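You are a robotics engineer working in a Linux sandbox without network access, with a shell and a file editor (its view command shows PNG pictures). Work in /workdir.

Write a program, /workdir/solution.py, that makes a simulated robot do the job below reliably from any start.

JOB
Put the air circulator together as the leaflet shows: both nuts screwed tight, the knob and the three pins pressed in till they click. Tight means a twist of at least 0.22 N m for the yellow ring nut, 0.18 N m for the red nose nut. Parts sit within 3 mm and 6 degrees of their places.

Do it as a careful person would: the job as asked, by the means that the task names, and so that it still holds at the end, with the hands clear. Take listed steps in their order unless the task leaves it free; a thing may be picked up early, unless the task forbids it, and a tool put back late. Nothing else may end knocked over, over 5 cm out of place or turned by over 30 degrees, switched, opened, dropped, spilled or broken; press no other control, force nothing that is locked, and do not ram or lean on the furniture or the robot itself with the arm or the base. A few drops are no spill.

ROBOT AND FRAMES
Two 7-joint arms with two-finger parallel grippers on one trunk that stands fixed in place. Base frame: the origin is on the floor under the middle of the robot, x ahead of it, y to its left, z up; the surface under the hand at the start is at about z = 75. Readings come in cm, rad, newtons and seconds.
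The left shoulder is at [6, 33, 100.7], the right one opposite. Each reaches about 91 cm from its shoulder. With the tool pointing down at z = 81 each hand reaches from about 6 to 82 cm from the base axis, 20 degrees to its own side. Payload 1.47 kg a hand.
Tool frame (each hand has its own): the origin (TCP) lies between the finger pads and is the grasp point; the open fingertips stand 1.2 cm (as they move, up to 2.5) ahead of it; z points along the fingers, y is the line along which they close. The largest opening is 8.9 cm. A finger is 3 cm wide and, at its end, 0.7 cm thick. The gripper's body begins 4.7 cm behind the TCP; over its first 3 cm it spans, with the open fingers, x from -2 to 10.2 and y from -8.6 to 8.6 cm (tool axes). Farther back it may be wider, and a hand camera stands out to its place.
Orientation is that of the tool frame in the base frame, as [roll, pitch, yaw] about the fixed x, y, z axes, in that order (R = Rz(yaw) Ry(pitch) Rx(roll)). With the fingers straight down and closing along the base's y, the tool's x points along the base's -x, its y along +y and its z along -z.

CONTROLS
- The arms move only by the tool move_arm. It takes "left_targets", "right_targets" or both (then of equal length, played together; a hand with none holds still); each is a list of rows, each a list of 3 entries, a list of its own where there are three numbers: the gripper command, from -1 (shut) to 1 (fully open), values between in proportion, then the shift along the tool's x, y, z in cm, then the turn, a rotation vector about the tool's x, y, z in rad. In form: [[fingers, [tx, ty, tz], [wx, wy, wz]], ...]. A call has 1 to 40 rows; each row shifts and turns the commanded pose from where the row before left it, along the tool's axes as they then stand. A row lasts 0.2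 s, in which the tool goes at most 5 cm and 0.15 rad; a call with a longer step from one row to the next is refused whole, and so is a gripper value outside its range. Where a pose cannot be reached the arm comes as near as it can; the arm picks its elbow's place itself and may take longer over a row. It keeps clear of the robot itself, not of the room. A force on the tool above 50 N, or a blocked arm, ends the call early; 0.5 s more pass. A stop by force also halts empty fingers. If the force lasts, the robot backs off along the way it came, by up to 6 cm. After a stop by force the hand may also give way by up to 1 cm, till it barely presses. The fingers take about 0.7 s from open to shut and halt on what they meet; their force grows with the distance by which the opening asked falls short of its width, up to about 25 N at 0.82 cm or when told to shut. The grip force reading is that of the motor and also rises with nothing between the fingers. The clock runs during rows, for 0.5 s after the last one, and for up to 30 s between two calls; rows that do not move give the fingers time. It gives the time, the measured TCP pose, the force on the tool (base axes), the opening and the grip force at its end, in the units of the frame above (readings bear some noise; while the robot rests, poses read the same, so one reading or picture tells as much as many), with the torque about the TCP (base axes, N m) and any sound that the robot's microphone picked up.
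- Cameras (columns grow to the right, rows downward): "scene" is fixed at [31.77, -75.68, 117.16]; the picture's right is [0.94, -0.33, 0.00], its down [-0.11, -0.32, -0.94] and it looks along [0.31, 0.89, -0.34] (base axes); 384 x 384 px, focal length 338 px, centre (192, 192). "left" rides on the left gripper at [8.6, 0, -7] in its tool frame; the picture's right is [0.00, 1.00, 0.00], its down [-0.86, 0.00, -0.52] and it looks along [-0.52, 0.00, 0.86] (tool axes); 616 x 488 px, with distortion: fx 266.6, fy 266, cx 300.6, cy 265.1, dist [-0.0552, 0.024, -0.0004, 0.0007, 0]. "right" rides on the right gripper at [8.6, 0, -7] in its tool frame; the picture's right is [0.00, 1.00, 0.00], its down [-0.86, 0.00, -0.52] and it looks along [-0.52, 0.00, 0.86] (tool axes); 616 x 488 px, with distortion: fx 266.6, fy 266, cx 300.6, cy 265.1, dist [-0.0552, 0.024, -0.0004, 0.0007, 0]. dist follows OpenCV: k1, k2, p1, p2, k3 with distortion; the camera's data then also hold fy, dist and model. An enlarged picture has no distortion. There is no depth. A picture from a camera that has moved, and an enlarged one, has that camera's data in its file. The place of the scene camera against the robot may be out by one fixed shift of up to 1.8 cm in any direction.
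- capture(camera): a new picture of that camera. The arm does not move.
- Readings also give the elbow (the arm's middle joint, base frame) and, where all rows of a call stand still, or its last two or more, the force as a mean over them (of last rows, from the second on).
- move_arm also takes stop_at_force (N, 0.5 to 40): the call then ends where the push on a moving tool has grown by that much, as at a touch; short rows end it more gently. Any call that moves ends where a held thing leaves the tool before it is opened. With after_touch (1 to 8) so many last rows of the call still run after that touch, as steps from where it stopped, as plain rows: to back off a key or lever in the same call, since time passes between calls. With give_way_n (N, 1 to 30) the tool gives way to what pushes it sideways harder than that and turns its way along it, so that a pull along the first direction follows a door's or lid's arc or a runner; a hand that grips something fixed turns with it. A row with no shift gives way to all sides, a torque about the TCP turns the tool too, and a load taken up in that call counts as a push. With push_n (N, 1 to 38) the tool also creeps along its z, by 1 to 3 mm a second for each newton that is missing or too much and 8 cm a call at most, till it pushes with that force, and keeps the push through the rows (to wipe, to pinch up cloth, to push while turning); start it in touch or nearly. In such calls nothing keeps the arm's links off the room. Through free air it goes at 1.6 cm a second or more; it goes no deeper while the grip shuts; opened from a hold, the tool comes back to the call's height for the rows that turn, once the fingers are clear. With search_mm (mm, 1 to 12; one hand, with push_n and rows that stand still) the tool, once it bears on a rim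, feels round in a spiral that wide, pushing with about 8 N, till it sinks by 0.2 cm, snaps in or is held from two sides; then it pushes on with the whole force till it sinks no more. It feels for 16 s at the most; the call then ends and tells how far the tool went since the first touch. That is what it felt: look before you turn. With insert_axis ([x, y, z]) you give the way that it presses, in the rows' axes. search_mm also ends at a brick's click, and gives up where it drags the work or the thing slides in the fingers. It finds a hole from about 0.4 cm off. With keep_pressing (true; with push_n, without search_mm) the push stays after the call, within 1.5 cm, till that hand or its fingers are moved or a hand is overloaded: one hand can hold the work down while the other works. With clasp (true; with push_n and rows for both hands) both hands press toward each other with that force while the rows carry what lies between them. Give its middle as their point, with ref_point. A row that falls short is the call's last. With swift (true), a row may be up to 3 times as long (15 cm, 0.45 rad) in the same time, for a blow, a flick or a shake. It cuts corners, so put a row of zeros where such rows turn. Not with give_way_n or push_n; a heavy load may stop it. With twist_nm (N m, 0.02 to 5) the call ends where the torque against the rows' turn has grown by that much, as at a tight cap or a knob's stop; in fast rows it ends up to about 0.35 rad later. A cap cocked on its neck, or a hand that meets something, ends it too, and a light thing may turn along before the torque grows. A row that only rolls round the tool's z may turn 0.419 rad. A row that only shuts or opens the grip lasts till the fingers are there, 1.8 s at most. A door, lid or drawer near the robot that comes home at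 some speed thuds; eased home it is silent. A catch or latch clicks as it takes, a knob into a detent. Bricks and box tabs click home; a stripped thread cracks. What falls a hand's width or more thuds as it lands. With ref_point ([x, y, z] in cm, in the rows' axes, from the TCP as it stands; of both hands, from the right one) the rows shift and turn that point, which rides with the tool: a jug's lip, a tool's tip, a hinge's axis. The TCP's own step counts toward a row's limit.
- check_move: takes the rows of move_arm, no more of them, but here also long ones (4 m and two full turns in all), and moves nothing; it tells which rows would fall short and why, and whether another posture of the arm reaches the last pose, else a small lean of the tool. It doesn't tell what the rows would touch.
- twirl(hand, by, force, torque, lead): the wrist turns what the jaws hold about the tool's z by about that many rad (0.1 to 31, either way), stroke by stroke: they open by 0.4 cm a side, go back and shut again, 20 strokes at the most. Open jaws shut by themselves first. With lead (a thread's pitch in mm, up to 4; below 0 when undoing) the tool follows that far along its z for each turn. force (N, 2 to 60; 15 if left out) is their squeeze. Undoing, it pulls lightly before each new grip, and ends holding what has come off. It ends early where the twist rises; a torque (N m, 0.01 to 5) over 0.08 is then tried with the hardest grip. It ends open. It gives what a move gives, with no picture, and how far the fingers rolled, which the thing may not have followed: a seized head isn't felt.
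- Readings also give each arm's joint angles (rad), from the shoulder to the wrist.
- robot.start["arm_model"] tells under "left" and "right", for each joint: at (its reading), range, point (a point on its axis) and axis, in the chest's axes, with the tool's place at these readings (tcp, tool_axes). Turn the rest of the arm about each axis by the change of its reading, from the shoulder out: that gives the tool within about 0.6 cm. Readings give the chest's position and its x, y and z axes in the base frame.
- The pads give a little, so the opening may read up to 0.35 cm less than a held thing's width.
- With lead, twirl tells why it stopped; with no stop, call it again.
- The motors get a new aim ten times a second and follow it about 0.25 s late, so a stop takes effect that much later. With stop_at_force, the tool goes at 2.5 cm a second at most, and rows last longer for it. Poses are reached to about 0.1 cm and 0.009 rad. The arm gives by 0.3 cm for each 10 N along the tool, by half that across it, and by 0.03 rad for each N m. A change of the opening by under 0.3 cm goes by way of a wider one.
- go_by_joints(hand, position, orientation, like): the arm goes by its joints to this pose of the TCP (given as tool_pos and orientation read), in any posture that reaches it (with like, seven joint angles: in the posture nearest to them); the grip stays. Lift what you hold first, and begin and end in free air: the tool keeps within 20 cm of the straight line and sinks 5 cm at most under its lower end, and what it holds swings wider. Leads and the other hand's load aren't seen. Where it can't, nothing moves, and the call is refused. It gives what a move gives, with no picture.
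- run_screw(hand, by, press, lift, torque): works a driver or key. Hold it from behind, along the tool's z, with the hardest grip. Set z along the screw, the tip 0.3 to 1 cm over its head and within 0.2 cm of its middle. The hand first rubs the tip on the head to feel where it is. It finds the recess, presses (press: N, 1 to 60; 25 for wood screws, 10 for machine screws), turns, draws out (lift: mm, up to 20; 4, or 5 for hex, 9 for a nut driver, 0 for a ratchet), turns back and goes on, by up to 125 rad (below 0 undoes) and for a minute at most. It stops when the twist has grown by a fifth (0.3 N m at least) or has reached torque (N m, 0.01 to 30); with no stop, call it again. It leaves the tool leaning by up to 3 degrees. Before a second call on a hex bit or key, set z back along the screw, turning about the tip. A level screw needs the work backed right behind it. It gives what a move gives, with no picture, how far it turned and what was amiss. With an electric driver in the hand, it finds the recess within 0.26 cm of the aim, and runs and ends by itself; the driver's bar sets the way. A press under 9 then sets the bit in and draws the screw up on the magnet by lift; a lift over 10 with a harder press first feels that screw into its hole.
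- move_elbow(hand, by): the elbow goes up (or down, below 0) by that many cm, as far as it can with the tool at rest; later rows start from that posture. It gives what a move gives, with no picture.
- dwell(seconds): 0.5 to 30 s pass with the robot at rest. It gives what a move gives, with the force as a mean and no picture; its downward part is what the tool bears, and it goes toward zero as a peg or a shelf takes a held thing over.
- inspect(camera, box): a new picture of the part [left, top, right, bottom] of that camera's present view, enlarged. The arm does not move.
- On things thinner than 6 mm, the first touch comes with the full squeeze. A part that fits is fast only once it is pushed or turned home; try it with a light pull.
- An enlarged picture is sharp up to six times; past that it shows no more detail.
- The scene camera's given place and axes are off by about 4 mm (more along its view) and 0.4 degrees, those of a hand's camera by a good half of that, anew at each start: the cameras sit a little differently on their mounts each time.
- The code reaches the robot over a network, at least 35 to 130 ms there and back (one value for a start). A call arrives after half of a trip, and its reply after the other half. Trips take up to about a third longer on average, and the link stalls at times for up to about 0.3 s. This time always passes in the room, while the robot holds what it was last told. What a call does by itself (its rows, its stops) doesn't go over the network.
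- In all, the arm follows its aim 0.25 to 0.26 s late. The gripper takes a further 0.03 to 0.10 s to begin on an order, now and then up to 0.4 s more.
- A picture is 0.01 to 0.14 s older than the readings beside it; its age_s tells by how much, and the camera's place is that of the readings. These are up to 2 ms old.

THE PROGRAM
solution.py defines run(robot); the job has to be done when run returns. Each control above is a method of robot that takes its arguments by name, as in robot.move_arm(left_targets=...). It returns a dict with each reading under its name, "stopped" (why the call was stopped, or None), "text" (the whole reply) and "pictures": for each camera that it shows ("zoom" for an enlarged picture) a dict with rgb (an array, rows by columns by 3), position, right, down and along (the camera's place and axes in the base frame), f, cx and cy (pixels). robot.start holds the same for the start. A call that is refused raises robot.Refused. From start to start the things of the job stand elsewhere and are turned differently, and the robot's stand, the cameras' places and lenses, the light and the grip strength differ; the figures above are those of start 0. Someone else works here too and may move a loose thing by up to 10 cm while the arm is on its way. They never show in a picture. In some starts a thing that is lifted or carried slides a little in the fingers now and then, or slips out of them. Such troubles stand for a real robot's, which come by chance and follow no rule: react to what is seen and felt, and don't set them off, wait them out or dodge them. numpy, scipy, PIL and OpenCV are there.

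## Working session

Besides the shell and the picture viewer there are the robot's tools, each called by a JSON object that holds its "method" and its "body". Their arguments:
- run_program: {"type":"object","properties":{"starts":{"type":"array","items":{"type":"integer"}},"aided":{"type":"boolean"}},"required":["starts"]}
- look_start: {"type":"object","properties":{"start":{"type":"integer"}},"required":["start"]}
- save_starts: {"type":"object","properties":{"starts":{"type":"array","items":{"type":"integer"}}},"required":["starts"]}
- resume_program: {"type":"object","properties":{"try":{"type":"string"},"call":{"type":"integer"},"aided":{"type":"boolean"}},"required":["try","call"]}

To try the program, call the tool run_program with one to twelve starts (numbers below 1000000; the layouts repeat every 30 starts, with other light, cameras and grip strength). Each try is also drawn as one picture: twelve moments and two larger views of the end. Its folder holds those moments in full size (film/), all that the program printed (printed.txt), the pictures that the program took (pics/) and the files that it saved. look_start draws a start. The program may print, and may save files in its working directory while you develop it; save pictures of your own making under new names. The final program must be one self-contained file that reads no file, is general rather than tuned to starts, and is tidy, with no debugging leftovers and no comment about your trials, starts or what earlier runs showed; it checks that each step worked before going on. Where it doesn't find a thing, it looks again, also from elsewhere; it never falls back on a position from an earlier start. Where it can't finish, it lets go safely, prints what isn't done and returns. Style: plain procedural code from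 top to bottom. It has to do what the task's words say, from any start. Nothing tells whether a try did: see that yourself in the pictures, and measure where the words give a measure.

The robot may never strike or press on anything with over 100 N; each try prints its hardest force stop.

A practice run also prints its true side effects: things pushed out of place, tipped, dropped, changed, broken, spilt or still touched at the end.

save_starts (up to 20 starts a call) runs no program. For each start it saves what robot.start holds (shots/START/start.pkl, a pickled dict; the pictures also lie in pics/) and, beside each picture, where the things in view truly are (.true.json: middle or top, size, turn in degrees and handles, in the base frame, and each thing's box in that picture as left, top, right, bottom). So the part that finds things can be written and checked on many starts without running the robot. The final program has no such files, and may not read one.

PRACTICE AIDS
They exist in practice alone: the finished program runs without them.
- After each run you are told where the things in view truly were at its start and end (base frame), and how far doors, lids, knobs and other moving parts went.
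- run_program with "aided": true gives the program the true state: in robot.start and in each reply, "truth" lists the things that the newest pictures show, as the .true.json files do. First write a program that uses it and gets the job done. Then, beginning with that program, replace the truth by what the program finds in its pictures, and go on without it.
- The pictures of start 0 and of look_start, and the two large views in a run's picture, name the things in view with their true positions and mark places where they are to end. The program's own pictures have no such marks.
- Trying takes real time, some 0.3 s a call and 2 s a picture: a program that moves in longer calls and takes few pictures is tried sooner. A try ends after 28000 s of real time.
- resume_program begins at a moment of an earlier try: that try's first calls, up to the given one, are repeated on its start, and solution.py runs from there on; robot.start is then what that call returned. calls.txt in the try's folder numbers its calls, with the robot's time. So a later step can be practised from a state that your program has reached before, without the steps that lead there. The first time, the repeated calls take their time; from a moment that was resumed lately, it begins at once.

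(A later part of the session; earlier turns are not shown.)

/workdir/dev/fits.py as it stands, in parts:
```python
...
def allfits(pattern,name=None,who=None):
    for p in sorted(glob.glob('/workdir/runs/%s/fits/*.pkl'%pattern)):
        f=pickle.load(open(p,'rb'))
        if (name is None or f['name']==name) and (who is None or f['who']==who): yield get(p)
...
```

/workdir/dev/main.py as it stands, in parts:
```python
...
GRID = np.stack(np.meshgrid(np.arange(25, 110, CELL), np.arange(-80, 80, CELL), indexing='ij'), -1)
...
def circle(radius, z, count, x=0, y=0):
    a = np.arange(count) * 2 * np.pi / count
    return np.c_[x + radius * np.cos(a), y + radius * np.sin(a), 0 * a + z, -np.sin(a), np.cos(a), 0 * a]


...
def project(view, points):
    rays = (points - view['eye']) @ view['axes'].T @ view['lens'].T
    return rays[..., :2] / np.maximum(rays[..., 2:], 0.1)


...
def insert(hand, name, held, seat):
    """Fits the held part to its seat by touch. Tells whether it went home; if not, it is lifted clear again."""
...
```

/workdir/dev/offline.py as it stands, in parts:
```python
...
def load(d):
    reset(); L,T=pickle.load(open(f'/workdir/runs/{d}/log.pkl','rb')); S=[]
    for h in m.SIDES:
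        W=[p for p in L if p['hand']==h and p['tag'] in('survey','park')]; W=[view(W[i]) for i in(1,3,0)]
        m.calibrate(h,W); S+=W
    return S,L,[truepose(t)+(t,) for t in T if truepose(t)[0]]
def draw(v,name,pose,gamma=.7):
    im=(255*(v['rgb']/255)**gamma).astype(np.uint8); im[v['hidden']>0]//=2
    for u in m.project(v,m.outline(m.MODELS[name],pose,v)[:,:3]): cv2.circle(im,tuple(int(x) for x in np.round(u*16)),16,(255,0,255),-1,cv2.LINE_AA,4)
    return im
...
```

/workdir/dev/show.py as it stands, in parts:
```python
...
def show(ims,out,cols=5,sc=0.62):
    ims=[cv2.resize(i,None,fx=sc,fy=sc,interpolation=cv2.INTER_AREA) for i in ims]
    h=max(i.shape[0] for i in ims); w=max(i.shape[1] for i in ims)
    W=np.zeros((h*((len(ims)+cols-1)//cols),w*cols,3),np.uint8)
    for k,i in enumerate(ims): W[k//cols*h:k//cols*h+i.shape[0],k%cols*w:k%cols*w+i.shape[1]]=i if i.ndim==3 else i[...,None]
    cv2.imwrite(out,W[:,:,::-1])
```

View /tmp/a.png

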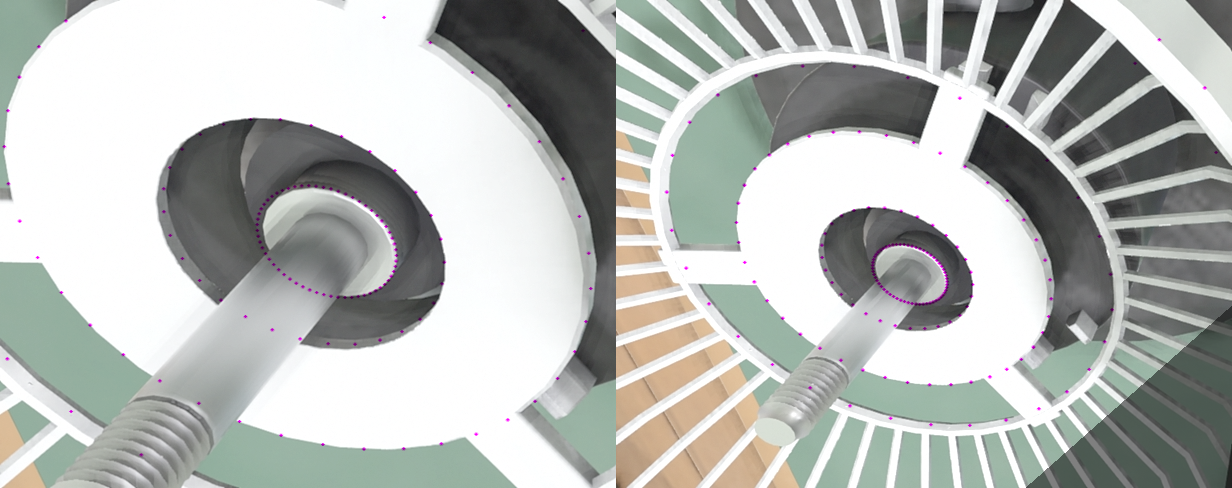

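```bash
cd /workdir && dev/lg 022_start14 24 125 | cut -c1-190
```

```text
 24 49.0 move_ r 19 [50.34 -34.08 88.84] F [0.9 -0.1 0.3] w 8.89 J1.2,0.0,-1.2,2.3,0.0,0.9,-0.3 
 25 49.0 fit#2 measure_part knob score 0.72 [51.47 -34.79 75.06] moved [0.23 -0.77 -0.84] tilt 1.0 yaw 0.0 | err [-0.02 0.01 0.06] yaw -81 tilt 0
 25 49.0 < find_part [51.47 -34.79 75.]
 25 49.0 plan knob R+0 grip [-0. -0.9 3.11] roll -1.5>0.0 stretch 38>59
 25 49.0 > pick_up right knob [51.47 -34.79 75.] [-0. -0.9 3.11]
 26 53.9 move_ r 17 [51.33 -35.64 81.71] F [-0.7 -0.1 -0.1] w 4.47 J1.1,0.5,-1.2,2.3,0.6,0.8,1.1 
 27 53.9 fit#3 pick_up knob score 0.64 [51.43 -34.81 75.01] moved [-0.04 -0.02 0.01] tilt 0.0 yaw 0.0 | err [-0.07 -0.01 0.01] yaw -81 tilt 0
 28 56.3 move_ r 8 stop=5 [51.61 -35.66 78.05] F [0.4 0.3 1.] w 4.47 J1.0,0.6,-1.0,2.2,0.7,0.7,1.0 
 29 57.1 move_ r 1 stop=5 [51.4 -35.78 78.19] F [-0.3 0. 0.4] w 4.47 J1.0,0.5,-1.0,2.3,0.7,0.7,1.0 
 30 58.8 move_ r 1 [51.34 -35.8 78.2] F [0.6 0. -0.4] w 2.65 J1.0,0.5,-1.1,2.3,0.7,0.7,1.0 
 31 60.1 move_ r 4 stop=9 [51.39 -35.79 79.69] F [0. -0.9 -0.1] w 2.65 J1.0,0.5,-1.1,2.3,0.7,0.8,1.0 
 31 60.1 < pick_up [-0.99 0. 3.2]
 31 60.1 > insert right knob [-0.99 0. 3.2] [53.85 11.07 77.9]
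 32 66.5 move_ r 28 [54.42 11.86 83.85] F [0.3 0.6 -0.2] w 1.56 J1.1,0.8,-0.5,1.3,0.4,1.1,-0.2 
 32 66.5 < insert False
 32 66.5 > set_down right knob [-0.99 0. 3.2] [51. -2. 75.9]
 33 67.9 move_ r 1 [54.43 11.83 83.86] F [0.4 0.3 -0.5] w 4.44 J1.1,0.8,-0.5,1.3,0.4,1.1,-0.2 
 34 70.8 move_ r 11 stop=12 [54.62 11.72 87.92] F [-0.3 0. 0.7] w 4.44 J1.1,0.8,-0.5,1.2,0.4,1.2,-0.2 
 34 70.8 < set_down None
 34 70.8 > inspect_seat knob 0 True
 34 70.8 > look_at_fan [53.85 11.07 78.8]
 35 76.2 move_ r 24 [36. -41.96 108.05] F [0.2 0.6 0.2] w 4.44 J0.5,-1.5,-0.8,2.6,-0.5,1.1,-0.5 
 36 77.9 go_by r 0 [35.97 -42. 108.03] F [-0.4 -0.3 -0.3] w 4.44 J-0.1,-1.0,-0.5,2.7,0.3,1.0,-1.1 
 37 79.1 move_ r 1 [35.98 -42.01 108.03] F [-0.8 0.5 -0.2] w 8.89 J-0.1,-1.0,-0.5,2.7,0.3,1.0,-1.1 
 38 84.8 move_ l 25 [63.72 12.59 100.61] F [0.1 0.1 0.1] w 8.88 J0.0,0.5,0.5,1.3,-0.2,1.4,1.1 
 41 89.0 move_ l 17 [52.47 15. 97.01] F [-0.5 0.3 -0.8] w 8.88 J0.1,-0.2,0.3,2.6,0.5,-0.0,-0.4 
 43 89.0 fit#4 track_fan base score 0.66 [65.98 11.02 75.9] moved [-0.04 -0.01 -0.] tilt 0.0 yaw 0.2 | err [-0.02 0.02 -0.] yaw 0 tilt 0
 43 89.0 < look_at_fan ..
 43 89.0 fit#5 inspect_seat knob score 0.05 [53.81 10.93 78.18] moved [-0. -0.05 0.28] tilt 0.4 yaw 0.2 | err [6.8 -2.37 2.28] yaw 221 tilt 180
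 43 89.0 < inspect_seat (None, False)
 43 89.0 > find_part knob [53.81 10.98 77.9] 1
 44 94.0 move_ l 15 [36.08 42.04 107.95] F [-0.3 0.9 -0.1] w 8.88 J-0.1,-1.0,-0.5,2.6,0.3,1.0,-1.2 
 46 94.0 chart imp:54/29=1.11 rea:70/41=0.87,87/19=0.21,84/-8=0.18 fro:71/-19=0.83,84/18=0.30 rin:51/42=0.92 nos:57/-11=0.93 kno:47/14=0.92 pin:55/-29=0.89,47/7=0.84,62/-2=0.74,55/-31=0.31
 47 100.1 move_ l 18 [46.55 13.69 89.47] F [0.4 0.3 -1.2] w 8.88 J0.0,0.0,0.4,2.2,-0.0,0.9,0.0 
 49 104.6 move_ l 19 [39.17 8.98 85.79] F [1.1 -0.2 -0.9] w 8.88 J0.1,0.0,0.8,2.5,-1.0,0.9,2.3 
 50 104.6 fit#6 measure_part knob score 0.67 [47.02 13.37 76.18] moved [0.24 -0.17 0.28] tilt 0.1 yaw 0.0 | err [0.02 0.07 0.28] yaw 221 tilt 180
 50 104.6 < find_part [47.02 13.37 75.9]
 50 104.6 plan knob L+0 grip [0. 0. 3.11] roll 0.2>-0.4 stretch 38>45
 50 104.6 > pick_up left knob [47.02 13.37 75.9] [0. 0. 3.11]
 51 109.5 move_ l 17 [47. 13.47 82.33] F [0.2 -1.2 -0.5] w 4.53 J-0.2,0.2,0.7,2.3,-0.2,0.7,0.3 
 52 109.5 fit#7 pick_up knob score 0.40 [46.94 13.47 75.91] moved [-0.08 0.1 0.01] tilt 0.0 yaw 0.0 | err [-0.06 0.17 0.01] yaw 221 tilt 180
 53 110.6 move_ l 1 stop=5 [46.97 13.5 82.58] F [0.3 0.4 -0.8] w 4.53 J-0.2,0.2,0.7,2.3,-0.2,0.7,0.3 
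 54 112.7 move_ l 8 stop=5 [46.95 13.51 79.01] F [-0.3 0.2 0.] w 4.53 J-0.2,0.3,0.6,2.3,-0.3,0.6,0.4 
 55 113.9 move_ l 1 [46.95 13.52 79.02] F [0.3 -0.2 0.1] w 2.62 J-0.2,0.3,0.6,2.3,-0.3,0.6,0.4 
 56 115.3 move_ l 4 stop=9 [46.87 13.59 80.47] F [0.2 0.1 -0.9] w 2.62 J-0.2,0.3,0.6,2.3,-0.3,0.6,0.4 
 56 115.3 < pick_up [-0.01 0. 3.12]
 56 115.3 > insert left knob [-0.01 0. 3.12] [53.81 10.98 77.9]
 57 117.5 move_ l 8 [53.97 10.97 83.78] F [0.3 0.1 -1.] w 2.62 J-0.2,0.4,0.6,2.0,-0.3,0.9,-0.1 
 58 117.5 fit#8 measure_in_hand knob score 0.52 [54.02 10.99 80.85] moved [0.07 0.02 0.19] tilt 0.7 yaw 135.5 | err [0.01 0.09 0.15] yaw 193 tilt 179
 59 118.8 move_ l 3 stop=5 [53.7 10.95 82.39] F [-0.1 -0.2 -0.2] w 2.62 J-0.2,0.5,0.7,2.0,-0.4,0.8,-0.1 
 60 119.6 move_ l 1 stop=5 [53.78 10.85 82.36] F [-1. 0.5 -0.2] w 2.62 J-0.2,0.5,0.7,2.0,-0.4,0.8,-0.1 
 61 120.4 move_ l 1 stop=5 [53.9 10.92 82.43] F [-0.4 0.3 0.] w 2.62 J-0.2,0.5,0.7,2.0,-0.4,0.8,-0.1 
 62 121.2 move_ l 1 stop=5 [53.86 10.86 82.45] F [0.1 0. -0.5] w 2.62 J-0.2,0.5,0.7,2.0,-0.4,0.8,-0.1 
 63 122.4 move_ l 6 stop=3 [53.82 10.85 82.09] F [-0.7 0.1 0.1] w 2.62 J-0.2,0.5,0.7,2.0,-0.4,0.8,-0.1 STOP3: TOUCH
 64 139.6 move_ l 5 push=24 sear=4 [53.95 10.88 81.98] F [-1.9 -0.7 7.] w 2.52 J-0.2,0.5,0.6,2.0,-0.4,0.8,-0.1 the left went: [0.08, 0.07, -0.07]
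 65 141.2 move_ l 5 stop=12 [53.81 10.96 83.25] F [-0.7 -0.4 -0.6] w 2.52 J-0.2,0.4,0.7,2.0,-0.4,0.8,-0.1 
 66 141.9 move_ l 1 [53.89 10.92 83.75] F [0.4 -0.3 -0.7] w 2.52 J-0.2,0.4,0.7,2.0,-0.3,0.9,-0.1 
 67 141.9 fit#9 measure_in_hand knob score 0.55 [54. 10.84 80.96] moved [0.14 -0.16 0.22] tilt 1.4 yaw 135.1 | err [-0.01 0.06 0.26] yaw 201 tilt 178
 68 143.4 move_ l 3 stop=5 [53.73 10.99 82.25] F [-0.1 -0.8 0.3] w 2.52 J-0.2,0.5,0.6,2.0,-0.4,0.8,-0.1 
 69 144.5 move_ l 6 stop=3 [53.76 10.97 82.03] F [0. -0.4 1.] w 2.52 J-0.2,0.5,0.6,2.0,-0.4,0.8,-0.1 STOP3: TOUCH
 70 161.6 move_ l 5 push=24 sear=4 [53.83 10.99 81.98] F [0.2 -0.2 8.] w 2.52 J-0.1,0.5,0.6,2.0,-0.4,0.8,-0.1 the left went: [0.08, 0.01, 0.0]
 71 163.2 move_ l 5 stop=12 [53.6 11.05 83.17] F [0.2 0.4 -0.5] w 2.52 J-0.1,0.4,0.6,2.0,-0.3,0.9,-0.1 
 72 164.0 move_ l 1 [53.89 10.87 83.67] F [-1.3 -0.7 -0.1] w 2.52 J-0.1,0.4,0.6,1.9,-0.3,0.9,-0.1 
 73 164.0 fit#10 measure_in_hand knob score 0.54 [53.97 10.83 80.88] moved [0.09 -0.08 0.16] tilt 1.8 yaw 135.3 | err [0.05 0.05 0.38] yaw 201 tilt 177
 74 165.4 move_ l 3 stop=5 [53.87 10.87 82.39] F [0.1 0.3 -0.2] w 2.52 J-0.1,0.5,0.6,1.9,-0.4,0.9,-0.1 
 75 166.2 move_ l 1 stop=5 [53.97 10.72 82.28] F [1. -0.1 -0.3] w 2.52 J-0.1,0.5,0.6,1.9,-0.4,0.9,-0.1 
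 76 167.0 move_ l 1 stop=5 [53.89 10.73 82.19] F [-0.8 0. -0.1] w 2.52 J-0.1,0.5,0.6,1.9,-0.4,0.9,-0.1 
 77 168.1 move_ l 6 stop=3 [53.9 10.72 82.01] F [0.5 0.6 0.3] w 2.52 J-0.1,0.5,0.6,1.9,-0.4,0.9,-0.1 STOP3: TOUCH
 78 185.2 move_ l 5 push=24 sear=4 [53.9 10.67 81.97] F [-1.7 -3.3 7.2] w 2.52 J-0.1,0.5,0.6,1.9,-0.3,0.9,-0.1 the left went: [-0.01, -0.03, 0.0]
 79 186.8 move_ l 5 stop=12 [53.88 10.95 83.16] F [-0.4 -0.2 -0.5] w 2.52 J-0.1,0.5,0.6,1.9,-0.3,0.9,-0.1 
 79 186.8 < insert False
 79 186.8 > set_down left knob [-0.01 0. 3.12] [51.25 -2. 75.9]
 80 189.1 move_ l 7 [51.35 -2.16 82.02] F [0.1 0.1 0.1] w 2.52 J0.2,0.6,0.6,1.8,-0.4,0.9,0.1 
 81 189.1 fit#11 measure_in_hand knob score 0.56 [51.49 -2.2 79.21] moved [0.13 -0.06 0.31] tilt 1.5 yaw 135.1 | err [-0.04 0.11 0.21] yaw 201 tilt 178
 82 191.1 move_ l 6 stop=5 [51.23 -1.82 79.51] F [0.2 -0.4 0.2] w 2.52 J0.2,0.6,0.6,1.8,-0.4,0.9,0.1 
 83 191.9 move_ l 1 stop=5 [51.26 -2. 79.37] F [-0.3 -0.4 -0.9] w 2.52 J0.2,0.6,0.6,1.8,-0.4,0.9,0.1 
 84 193.0 move_ l 5 stop=2 [51.25 -2.03 78.99] F [0. 0. 0.5] w 2.52 J0.2,0.7,0.5,1.8,-0.4,0.9,0.1 STOP3: TOUCH
 85 194.2 move_ l 1 [51.21 -2.12 78.97] F [0.1 0.3 1.] w 4.52 J0.2,0.7,0.5,1.8,-0.4,0.9,0.1 
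 86 197.0 move_ l 11 stop=12 [51.26 -2.07 82.99] F [0.1 1.1 0.8] w 4.52 J0.2,0.6,0.6,1.7,-0.4,0.9,0.1 
 86 197.0 < set_down None
 86 197.0 > inspect_seat knob 0 True
 86 197.0 > look_at_fan [53.81 10.98 78.8]
 87 200.0 move_ l 12 [53.75 17.42 97.22] F [-0.2 0. -0.4] w 8.88 J0.0,-0.2,0.3,2.5,1.1,0.3,-1.3 
 90 204.0 move_ l 16 [62.49 9.22 100.64] F [0. 0.1 -0.4] w 8.88 J0.1,0.5,0.5,1.3,-0.2,1.4,-1.1 
 92 204.0 fit#12 track_fan base score 0.63 [66.04 11.06 75.87] moved [0.06 0.04 -0.03] tilt 0.0 yaw 0.2 | err [0.04 0.06 -0.03] yaw 0 tilt 0
 92 204.0 < look_at_fan ..
 92 204.0 fit#13 inspect_seat knob score 0.01 [53.85 11.02 77.97] moved [-0.02 0. 0.07] tilt 0.6 yaw 0.2 | err [2.56 13.13 2.07] yaw 202 tilt 180
 92 204.0 < inspect_seat (None, False)
 92 204.0 > find_part knob [53.87 11.02 77.9] 2
 93 209.7 move_ l 17 [36.15 42.13 108.2] F [0.1 0.2 0.] w 8.88 J-0.4,-0.9,-0.3,2.6,0.6,1.2,-1.4 
 95 209.7 chart imp:54/29=1.11 rea:70/41=0.87,80/-16=0.18,74/-26=0.18 fro:71/-19=0.84,84/16=0.31 rin:51/42=0.94 nos:57/-11=0.93 kno:51/-2=0.96 pin:55/-29=0.89,47/7=0.85,62/-2=0.77,55/-31=0.3
 96 215.7 move_ r 19 [50.61 -2.53 88.95] F [0.8 0.1 0.7] w 8.89 J0.3,0.3,0.3,1.9,-0.1,1.0,-0.4 
 98 220.0 move_ r 18 [42.4 -2.57 85.08] F [0.1 0.1 0.4] w 8.89 J0.6,0.1,0.2,2.5,-1.6,0.4,2.2 
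 99 220.0 fit#14 measure_part knob score 0.65 [51.17 -1.95 76.16] moved [0.03 -0.13 0.26] tilt 0.3 yaw -0.0 | err [-0.12 0.15 0.26] yaw 202 tilt 180
 99 220.0 < find_part [51.17 -1.95 75.9]
 99 220.0 plan knob L+0 grip [0.35 -0.35 3.11] roll -0.1>-0.3 stretch 50>46
 99 220.0 > pick_up left knob [51.17 -1.95 75.9] [0.35 -0.35 3.11]
 100 225.0 move_ r 19 [36.06 -42.02 107.86] F [0. 0.4 -0.4] w 8.89 J0.7,-1.6,-0.8,2.6,-0.7,1.2,-0.3 
 101 226.9 go_by r 0 [35.99 -41.94 107.97] F [-0.1 -0.2 -0.1] w 8.89 J-0.1,-1.0,-0.5,2.7,0.3,1.0,-1.1 
 102 232.2 move_ l 21 [51.39 -2.48 82.23] F [0.2 0.2 -0.1] w 4.5 J0.0,0.7,0.8,1.7,-0.6,1.0,0.2 
 103 232.2 fit#15 pick_up knob score 0.41 [51.21 -1.96 75.91] moved [0.04 -0.01 0.01] tilt 0.0 yaw -0.0 | err [-0.09 0.14 0.01] yaw 202 tilt 180
 104 233.2 move_ l 1 stop=5 [51.57 -2.31 82.51] F [1. -0.8 -0.2] w 4.5 J-0.0,0.7,0.8,1.7,-0.6,1.0,0.2 
 105 235.3 move_ l 8 stop=5 [51.62 -2.25 79.05] F [-0.5 0.8 0.8] w 4.5 J0.0,0.7,0.8,1.7,-0.6,0.9,0.3 
 106 236.5 move_ l 1 [51.63 -2.24 79.08] F [-1.2 -0.4 -1.] w 2.47 J0.0,0.7,0.8,1.7,-0.6,0.9,0.3 
 107 237.9 move_ l 4 stop=9 [51.6 -2.23 80.43] F [-0.1 0.1 0.6] w 2.47 J0.0,0.7,0.8,1.7,-0.6,0.9,0.3 
 107 237.9 < pick_up [-0.49 0. 3.18]
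 107 237.9 > insert left knob [-0.49 0. 3.18] [53.87 11.02 77.9]
 108 240.1 move_ l 8 [54.29 10.75 83.88] F [0.5 0.5 0.4] w 2.46 J-0.3,0.5,0.9,1.9,-0.5,0.9,0.0 
 109 240.1 fit#16 measure_in_hand knob score 0.13 [53.94 11.07 80.68] moved [0. -0.02 -0.02] tilt 0.4 yaw 135.4 | err [-1.96 -0.33 2.98] yaw 192 tilt 85
 109 240.1 fit#17 measure_in_hand knob score 0.31 [55.28 10.03 80.02] moved [1.34 -1.06 -0.68] tilt 1.9 yaw 135.4 | err [-0.6 -1.39 2.32] yaw 192 tilt 85
 109 240.1 < insert False
 109 240.1 > set_down left knob [-0.49 0. 3.18] [51.25 -2. 75.9]
 110 241.3 move_ l 7 [54.41 10.8 84.02] F [0. 1.6 1.7] w 0.0 J-0.3,0.5,0.9,1.9,-0.5,0.9,-0.0 STOP1: the held thing left the tool
 111 242.5 move_ l 1 [54.3 10.74 83.94] F [0.7 0.1 -0.1] w 4.47 J-0.3,0.5,0.9,1.9,-0.5,0.9,-0.0 
 112 245.3 move_ l 11 stop=12 [54.29 10.74 87.85] F [-1.3 0.3 -0.2] w 4.47 J-0.4,0.5,0.9,1.9,-0.4,1.0,-0.0 
 112 245.3 < set_down None
 112 245.3 > inspect_seat knob 0 True
 112 245.3 > look_at_fan [53.87 11.02 78.8]
 113 248.3 move_ l 10 [53.89 17.59 97.16] F [0.6 0.2 0.6] w 8.87 J-0.5,-0.3,0.8,2.5,1.3,0.4,-1.4 
 116 252.3 move_ l 16 [62.55 8.99 100.55] F [0.4 -0.6 -0.1] w 8.87 J-0.1,0.6,0.9,1.2,-0.5,1.5,-1.0 
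 118 252.3 fit#18 track_fan base score 0.63 [66.03 11.06 75.87] moved [-0.01 -0.01 -0.03] tilt 0.0 yaw 0.2 | err [0.03 0.06 -0.03] yaw 0 tilt 0
 118 252.3 < look_at_fan ..
 118 252.3 fit#19 inspect_seat knob score 0.06 [53.88 11.07 78.2] moved [0.02 0.05 0.3] tilt 0.0 yaw 0.2 | err [-2.22 -0.13 0.8] yaw 191 tilt 85
 118 252.3 < inspect_seat (None, False)
 118 252.3 > find_part knob [53.86 11.02 77.9] 3
 119 257.5 move_ l 17 [36.15 42.11 108.12] F [-0.4 -0.1 0.3] w 8.87 J-0.8,-0.8,-0.0,2.6,0.8,1.3,-1.6 
 120 259.2 go_by l 0 [36.02 41.98 108.05] F [0.5 -0.1 -0.2] w 8.87 J-0.1,-1.0,-0.5,2.7,0.3,1.0,-1.1 
 122 259.2 chart imp:54/29=1.11 rea:70/41=0.88,78/-19=0.20,74/-26=0.19 fro:71/-19=0.84,83/18=0.30 rin:51/42=0.92 nos:57/-11=0.93 kno:57/16=0.18 pin:55/-29=0.88,47/7=0.86,62/-2=0.82,55/-31=0.
 123 265.4 move_ l 21 [48.23 14.88 85.48] F [-1. 0.5 0.2] w 8.87 J-1.0,-0.6,1.8,2.7,0.5,-0.1,0.6 
 125 269.7 move_ l 18 [56.44 16.63 89.2] F [-0.6 -0.1 0.1] w 8.87 J-2.0,-0.4,2.2,1.9,0.4,1.0,-0.8 
```

```bash
cd /workdir && python3 dev/fits.py 022_start14 6 7 8 9 && ls runs | head -40 && ls runs/018_start14 && cat runs/018_start14/printed.txt | head -30
```

```text
002_start0
003_start0
004_start0
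005_start0
006_start0
007_start0
008_start0
009_start0
010_start0
010_start1
010_start2
010_start3
010_start4
010_start5
011_start0
012_start0
013_start0
014_start0
015_start0
016_start0
016_start1
016_start16
016_start2
017_start1
017_start12
017_start6
017_start9
018_start0
018_start13
018_start14
018_start7
019_start0
019_start12
020_start0
020_start13
020_start16
020_start7
021_start1
021_start12
021_start16
calls.txt
film
film.png
log.pkl
pics
printed.txt
solution.py
views.pkl
views0.pkl
views1.pkl
[-0.805, -0.833, -0.021, 2.594, 0.801, 1.33, -1.6]
[-0.805, -0.836, -0.023, 2.599, 0.805, 1.326, -1.606]
26 85.7
```

View /tmp/a.png

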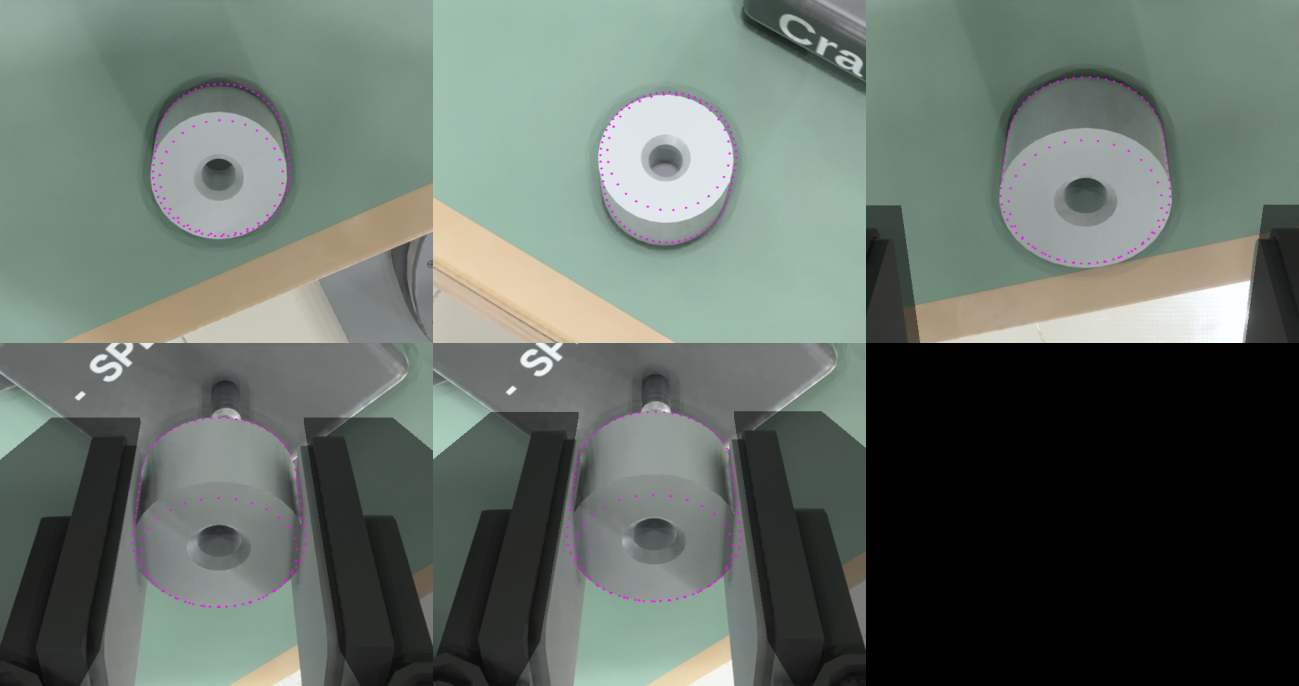

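```bash
cd /workdir && dev/lg 022_start9 300 335 | cut -c1-190; python3 - <<'EOF'
import sys; sys.path.insert(0,'/workdir/dev')
from fits import *
w=pickle.load(open('/workdir/runs/022_start9/world_300.pkl','rb'))
ims=[]
for f in allfits('022_start9','nose nut'):
    for v in f['views']:
        im=draw(v,'nose nut',f['result'][0])
        g=m.GRID[(w['areas'][2][0]>0)&(w['areas'][2][0]<0.3)]
        for u in m.project(v,np.insert(g,2,75.9+1.2,axis=1)): cv2.circle(im,tuple(int(x) for x in u),3,(0,255,255),-1)
        ims.append(im)
    if len(ims)>=3: break
im=cv2.imread('/workdir/runs/022_start9/pics/012_right.png')[...,::-1]; ims.append(im)
show(ims,'/tmp/a.png',2,1)
EOF
```

```text
 300 750.9 fit#45 track_fan rear guard score 0.59 [61.75 15.79 84.84] moved [-0.01 0.07 -0.06] tilt 0.1 yaw -0.8 | err [-0.11 0.05 -0.06] yaw 239 tilt 0
 300 750.9 < look_at_fan ..
 300 750.9 fit#46 inspect_seat impeller score 0.66 [61.69 15.77 87.1] moved [-0.05 -0.02 -0.] tilt 0.9 yaw -0.4 | err [0.12 0.03 -0.] yaw -21 tilt 0
 300 750.9 < inspect_seat ([61.69 15.77 87.1], True)
 300 750.9 ===== impel ok L+0 
 300 750.9 ===== nose nut 0
 300 750.9 > find_part nose nut [61.73 15.79 90.8] 0
 301 757.0 move_ l 24 [35.96 41.9 107.82] F [0.1 -0.5 0.5] w 8.9 J0.5,-1.4,-0.8,2.6,-0.5,1.1,-0.5 
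 302 758.5 go_by l 0 [36. 42. 107.97] F [1. -0.6 0.3] w 8.9 J-0.1,-1.0,-0.5,2.7,0.3,1.0,-1.1 
 304 758.5 chart fro:64/-21=0.81,82/26=0.29,80/1=0.16 nos:48/-26=0.94 pin:62/-4=0.92,45/-18=0.86,44/-25=0.70
 305 764.1 move_ r 18 [47.36 -26.13 88.74] F [-0.2 0.2 -0.2] w 8.87 J-0.1,-0.1,0.2,2.4,0.0,0.8,-0.0 
 307 768.5 move_ r 19 [44.77 -33.91 85.29] F [1. 0.9 -0.2] w 8.87 J-0.1,-0.0,-0.3,2.6,1.0,0.9,-2.3 
 308 768.5 fit#47 measure_part nose nut score 0.79 [48.28 -26.2 75.91] moved [0.29 -0.13 0.01] tilt 0.7 yaw 0.0 | err [-0.01 -0. 0.01] yaw 213 tilt 0
 308 768.5 < find_part [48.28 -26.2 75.9]
 308 768.5 plan nose nut L+22 grip [0.07 -0.07 3.48] roll 0.2>0.0 stretch 57>44
 308 768.5 > pick_up left nose nut [48.28 -26.2 75.9] [0.07 -0.07 3.48]
 309 772.4 move_ r 14 [36.03 -42.05 108.09] F [-0.1 -0.1 -0.2] w 8.87 J-0.5,-0.9,-0.2,2.6,0.6,1.2,-1.4 
 310 779.0 move_ l 27 [48.54 -26.33 82.91] F [-0.3 0.7 -0.3] w 4.67 J0.6,0.9,0.5,1.4,-0.7,0.7,0.6 
 311 779.0 fit#48 pick_up nose nut score 0.67 [48.13 -26.14 75.89] moved [-0.15 0.06 -0.01] tilt 0.1 yaw 0.0 | err [-0.17 0.06 -0.01] yaw 213 tilt 0
 312 779.9 move_ l 1 stop=5 [48.32 -26.16 82.93] F [-0.1 -0.7 0.8] w 4.67 J0.6,0.9,0.5,1.4,-0.7,0.7,0.6 
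 313 782.2 move_ l 8 stop=5 [48.13 -26.19 79.82] F [-0.5 -0.3 0.6] w 4.67 J0.6,0.9,0.4,1.4,-0.7,0.6,0.6 STOP8: TOUCH
 314 782.9 move_ l 1 [48.13 -26.19 79.82] F [0.7 0.2 0.8] w 4.67 J0.6,0.9,0.4,1.4,-0.7,0.6,0.6 
 315 785.3 move_ l 9 stop=12 [48.17 -26.23 83.31] F [-0.3 0.2 0.7] w 4.67 J0.6,0.9,0.5,1.4,-0.7,0.7,0.6 
 315 785.3 < pick_up None
 315 785.3 > find_part nose nut [61.73 15.79 90.8] 1
 316 791.2 move_ l 27 [35.89 41.98 107.99] F [0.3 1.1 -0.1] w 4.67 J-0.1,-1.0,-0.5,2.7,0.3,1.0,-1.2 
 317 792.4 move_ l 1 [35.9 42. 107.99] F [0.6 -0.5 -0.2] w 8.88 J-0.1,-1.0,-0.5,2.7,0.3,1.0,-1.2 
 319 792.4 chart fro:64/-21=0.81,82/27=0.29 nos:48/-26=0.93 pin:62/-4=0.84,45/-18=0.84,44/-25=0.70
 320 800.0 move_ r 28 [42.33 -19.58 85.19] F [-0.2 0. 0.1] w 8.87 J-0.8,-1.4,1.6,2.6,1.0,0.8,0.9 
 322 804.4 move_ r 19 [47.33 -26.23 88.92] F [0. -0.8 -0.5] w 8.87 J-1.4,-0.6,1.4,2.3,0.7,1.0,-0.5 
 323 804.4 fit#49 measure_part nose nut score 0.75 [48.22 -26.17 75.82] moved [0.28 -0.18 -0.08] tilt 0.5 yaw -0.0 | err [-0.08 0.04 -0.08] yaw 213 tilt 0
 323 804.4 < find_part [48.22 -26.17 75.9]
 323 804.4 plan nose nut L+22 grip [0.07 -0.07 3.48] roll 0.2>0.0 stretch 57>44
 323 804.4 > pick_up left nose nut [48.22 -26.17 75.9] [0.07 -0.07 3.48]
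 324 809.1 move_ r 18 [36.08 -41.78 108.14] F [-0.3 -0.2 0.] w 8.87 J-0.9,-0.8,0.0,2.6,0.8,1.4,-1.6 
 325 810.8 go_by r 0 [35.98 -42.02 108.01] F [-0.4 -1. 0.5] w 8.87 J-0.1,-1.0,-0.5,2.7,0.3,1.0,-1.1 
 326 817.3 move_ l 27 [48.2 -26.3 82.71] F [-0.3 0. -0.4] w 4.68 J0.6,0.9,0.5,1.4,-0.7,0.7,0.6 
 327 817.3 fit#50 pick_up nose nut score 0.65 [48.13 -26.16 75.89] moved [-0.09 0.01 -0.01] tilt 0.1 yaw -0.0 | err [-0.17 0.04 -0.01] yaw 213 tilt 0
 328 818.2 move_ l 1 stop=5 [48.28 -26.19 82.99] F [0. -0.5 1.1] w 4.68 J0.6,0.9,0.5,1.4,-0.7,0.7,0.6 
 329 820.6 move_ l 8 stop=5 [48.15 -26.09 79.83] F [-0.1 -0.6 0.] w 4.68 J0.6,0.9,0.5,1.4,-0.7,0.6,0.6 STOP8: TOUCH
 330 821.3 move_ l 1 [48.16 -26.09 79.83] F [-0.9 -0.5 0.4] w 4.68 J0.6,0.9,0.5,1.4,-0.7,0.6,0.6 
 331 823.7 move_ l 9 stop=12 [48.26 -26.06 83.32] F [0.2 1.3 0.9] w 4.68 J0.6,0.9,0.5,1.4,-0.7,0.7,0.6 
 331 823.7 < pick_up None
 331 823.7 > find_part nose nut [61.73 15.79 90.8] 2
 332 829.6 move_ l 27 [36.21 41.8 108.24] F [0.3 0. -0.4] w 4.68 J-0.1,-1.0,-0.5,2.6,0.4,1.0,-1.2 
 333 830.8 move_ l 1 [36.19 41.84 108.24] F [-1. -0.1 -0.1] w 8.86 J-0.1,-1.0,-0.5,2.6,0.4,1.0,-1.2 
 335 830.8 chart fro:64/-21=0.81,82/27=0.29 nos:48/-26=0.95 pin:45/-18=0.87,62/-4=0.86,44/-25=0.65
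```

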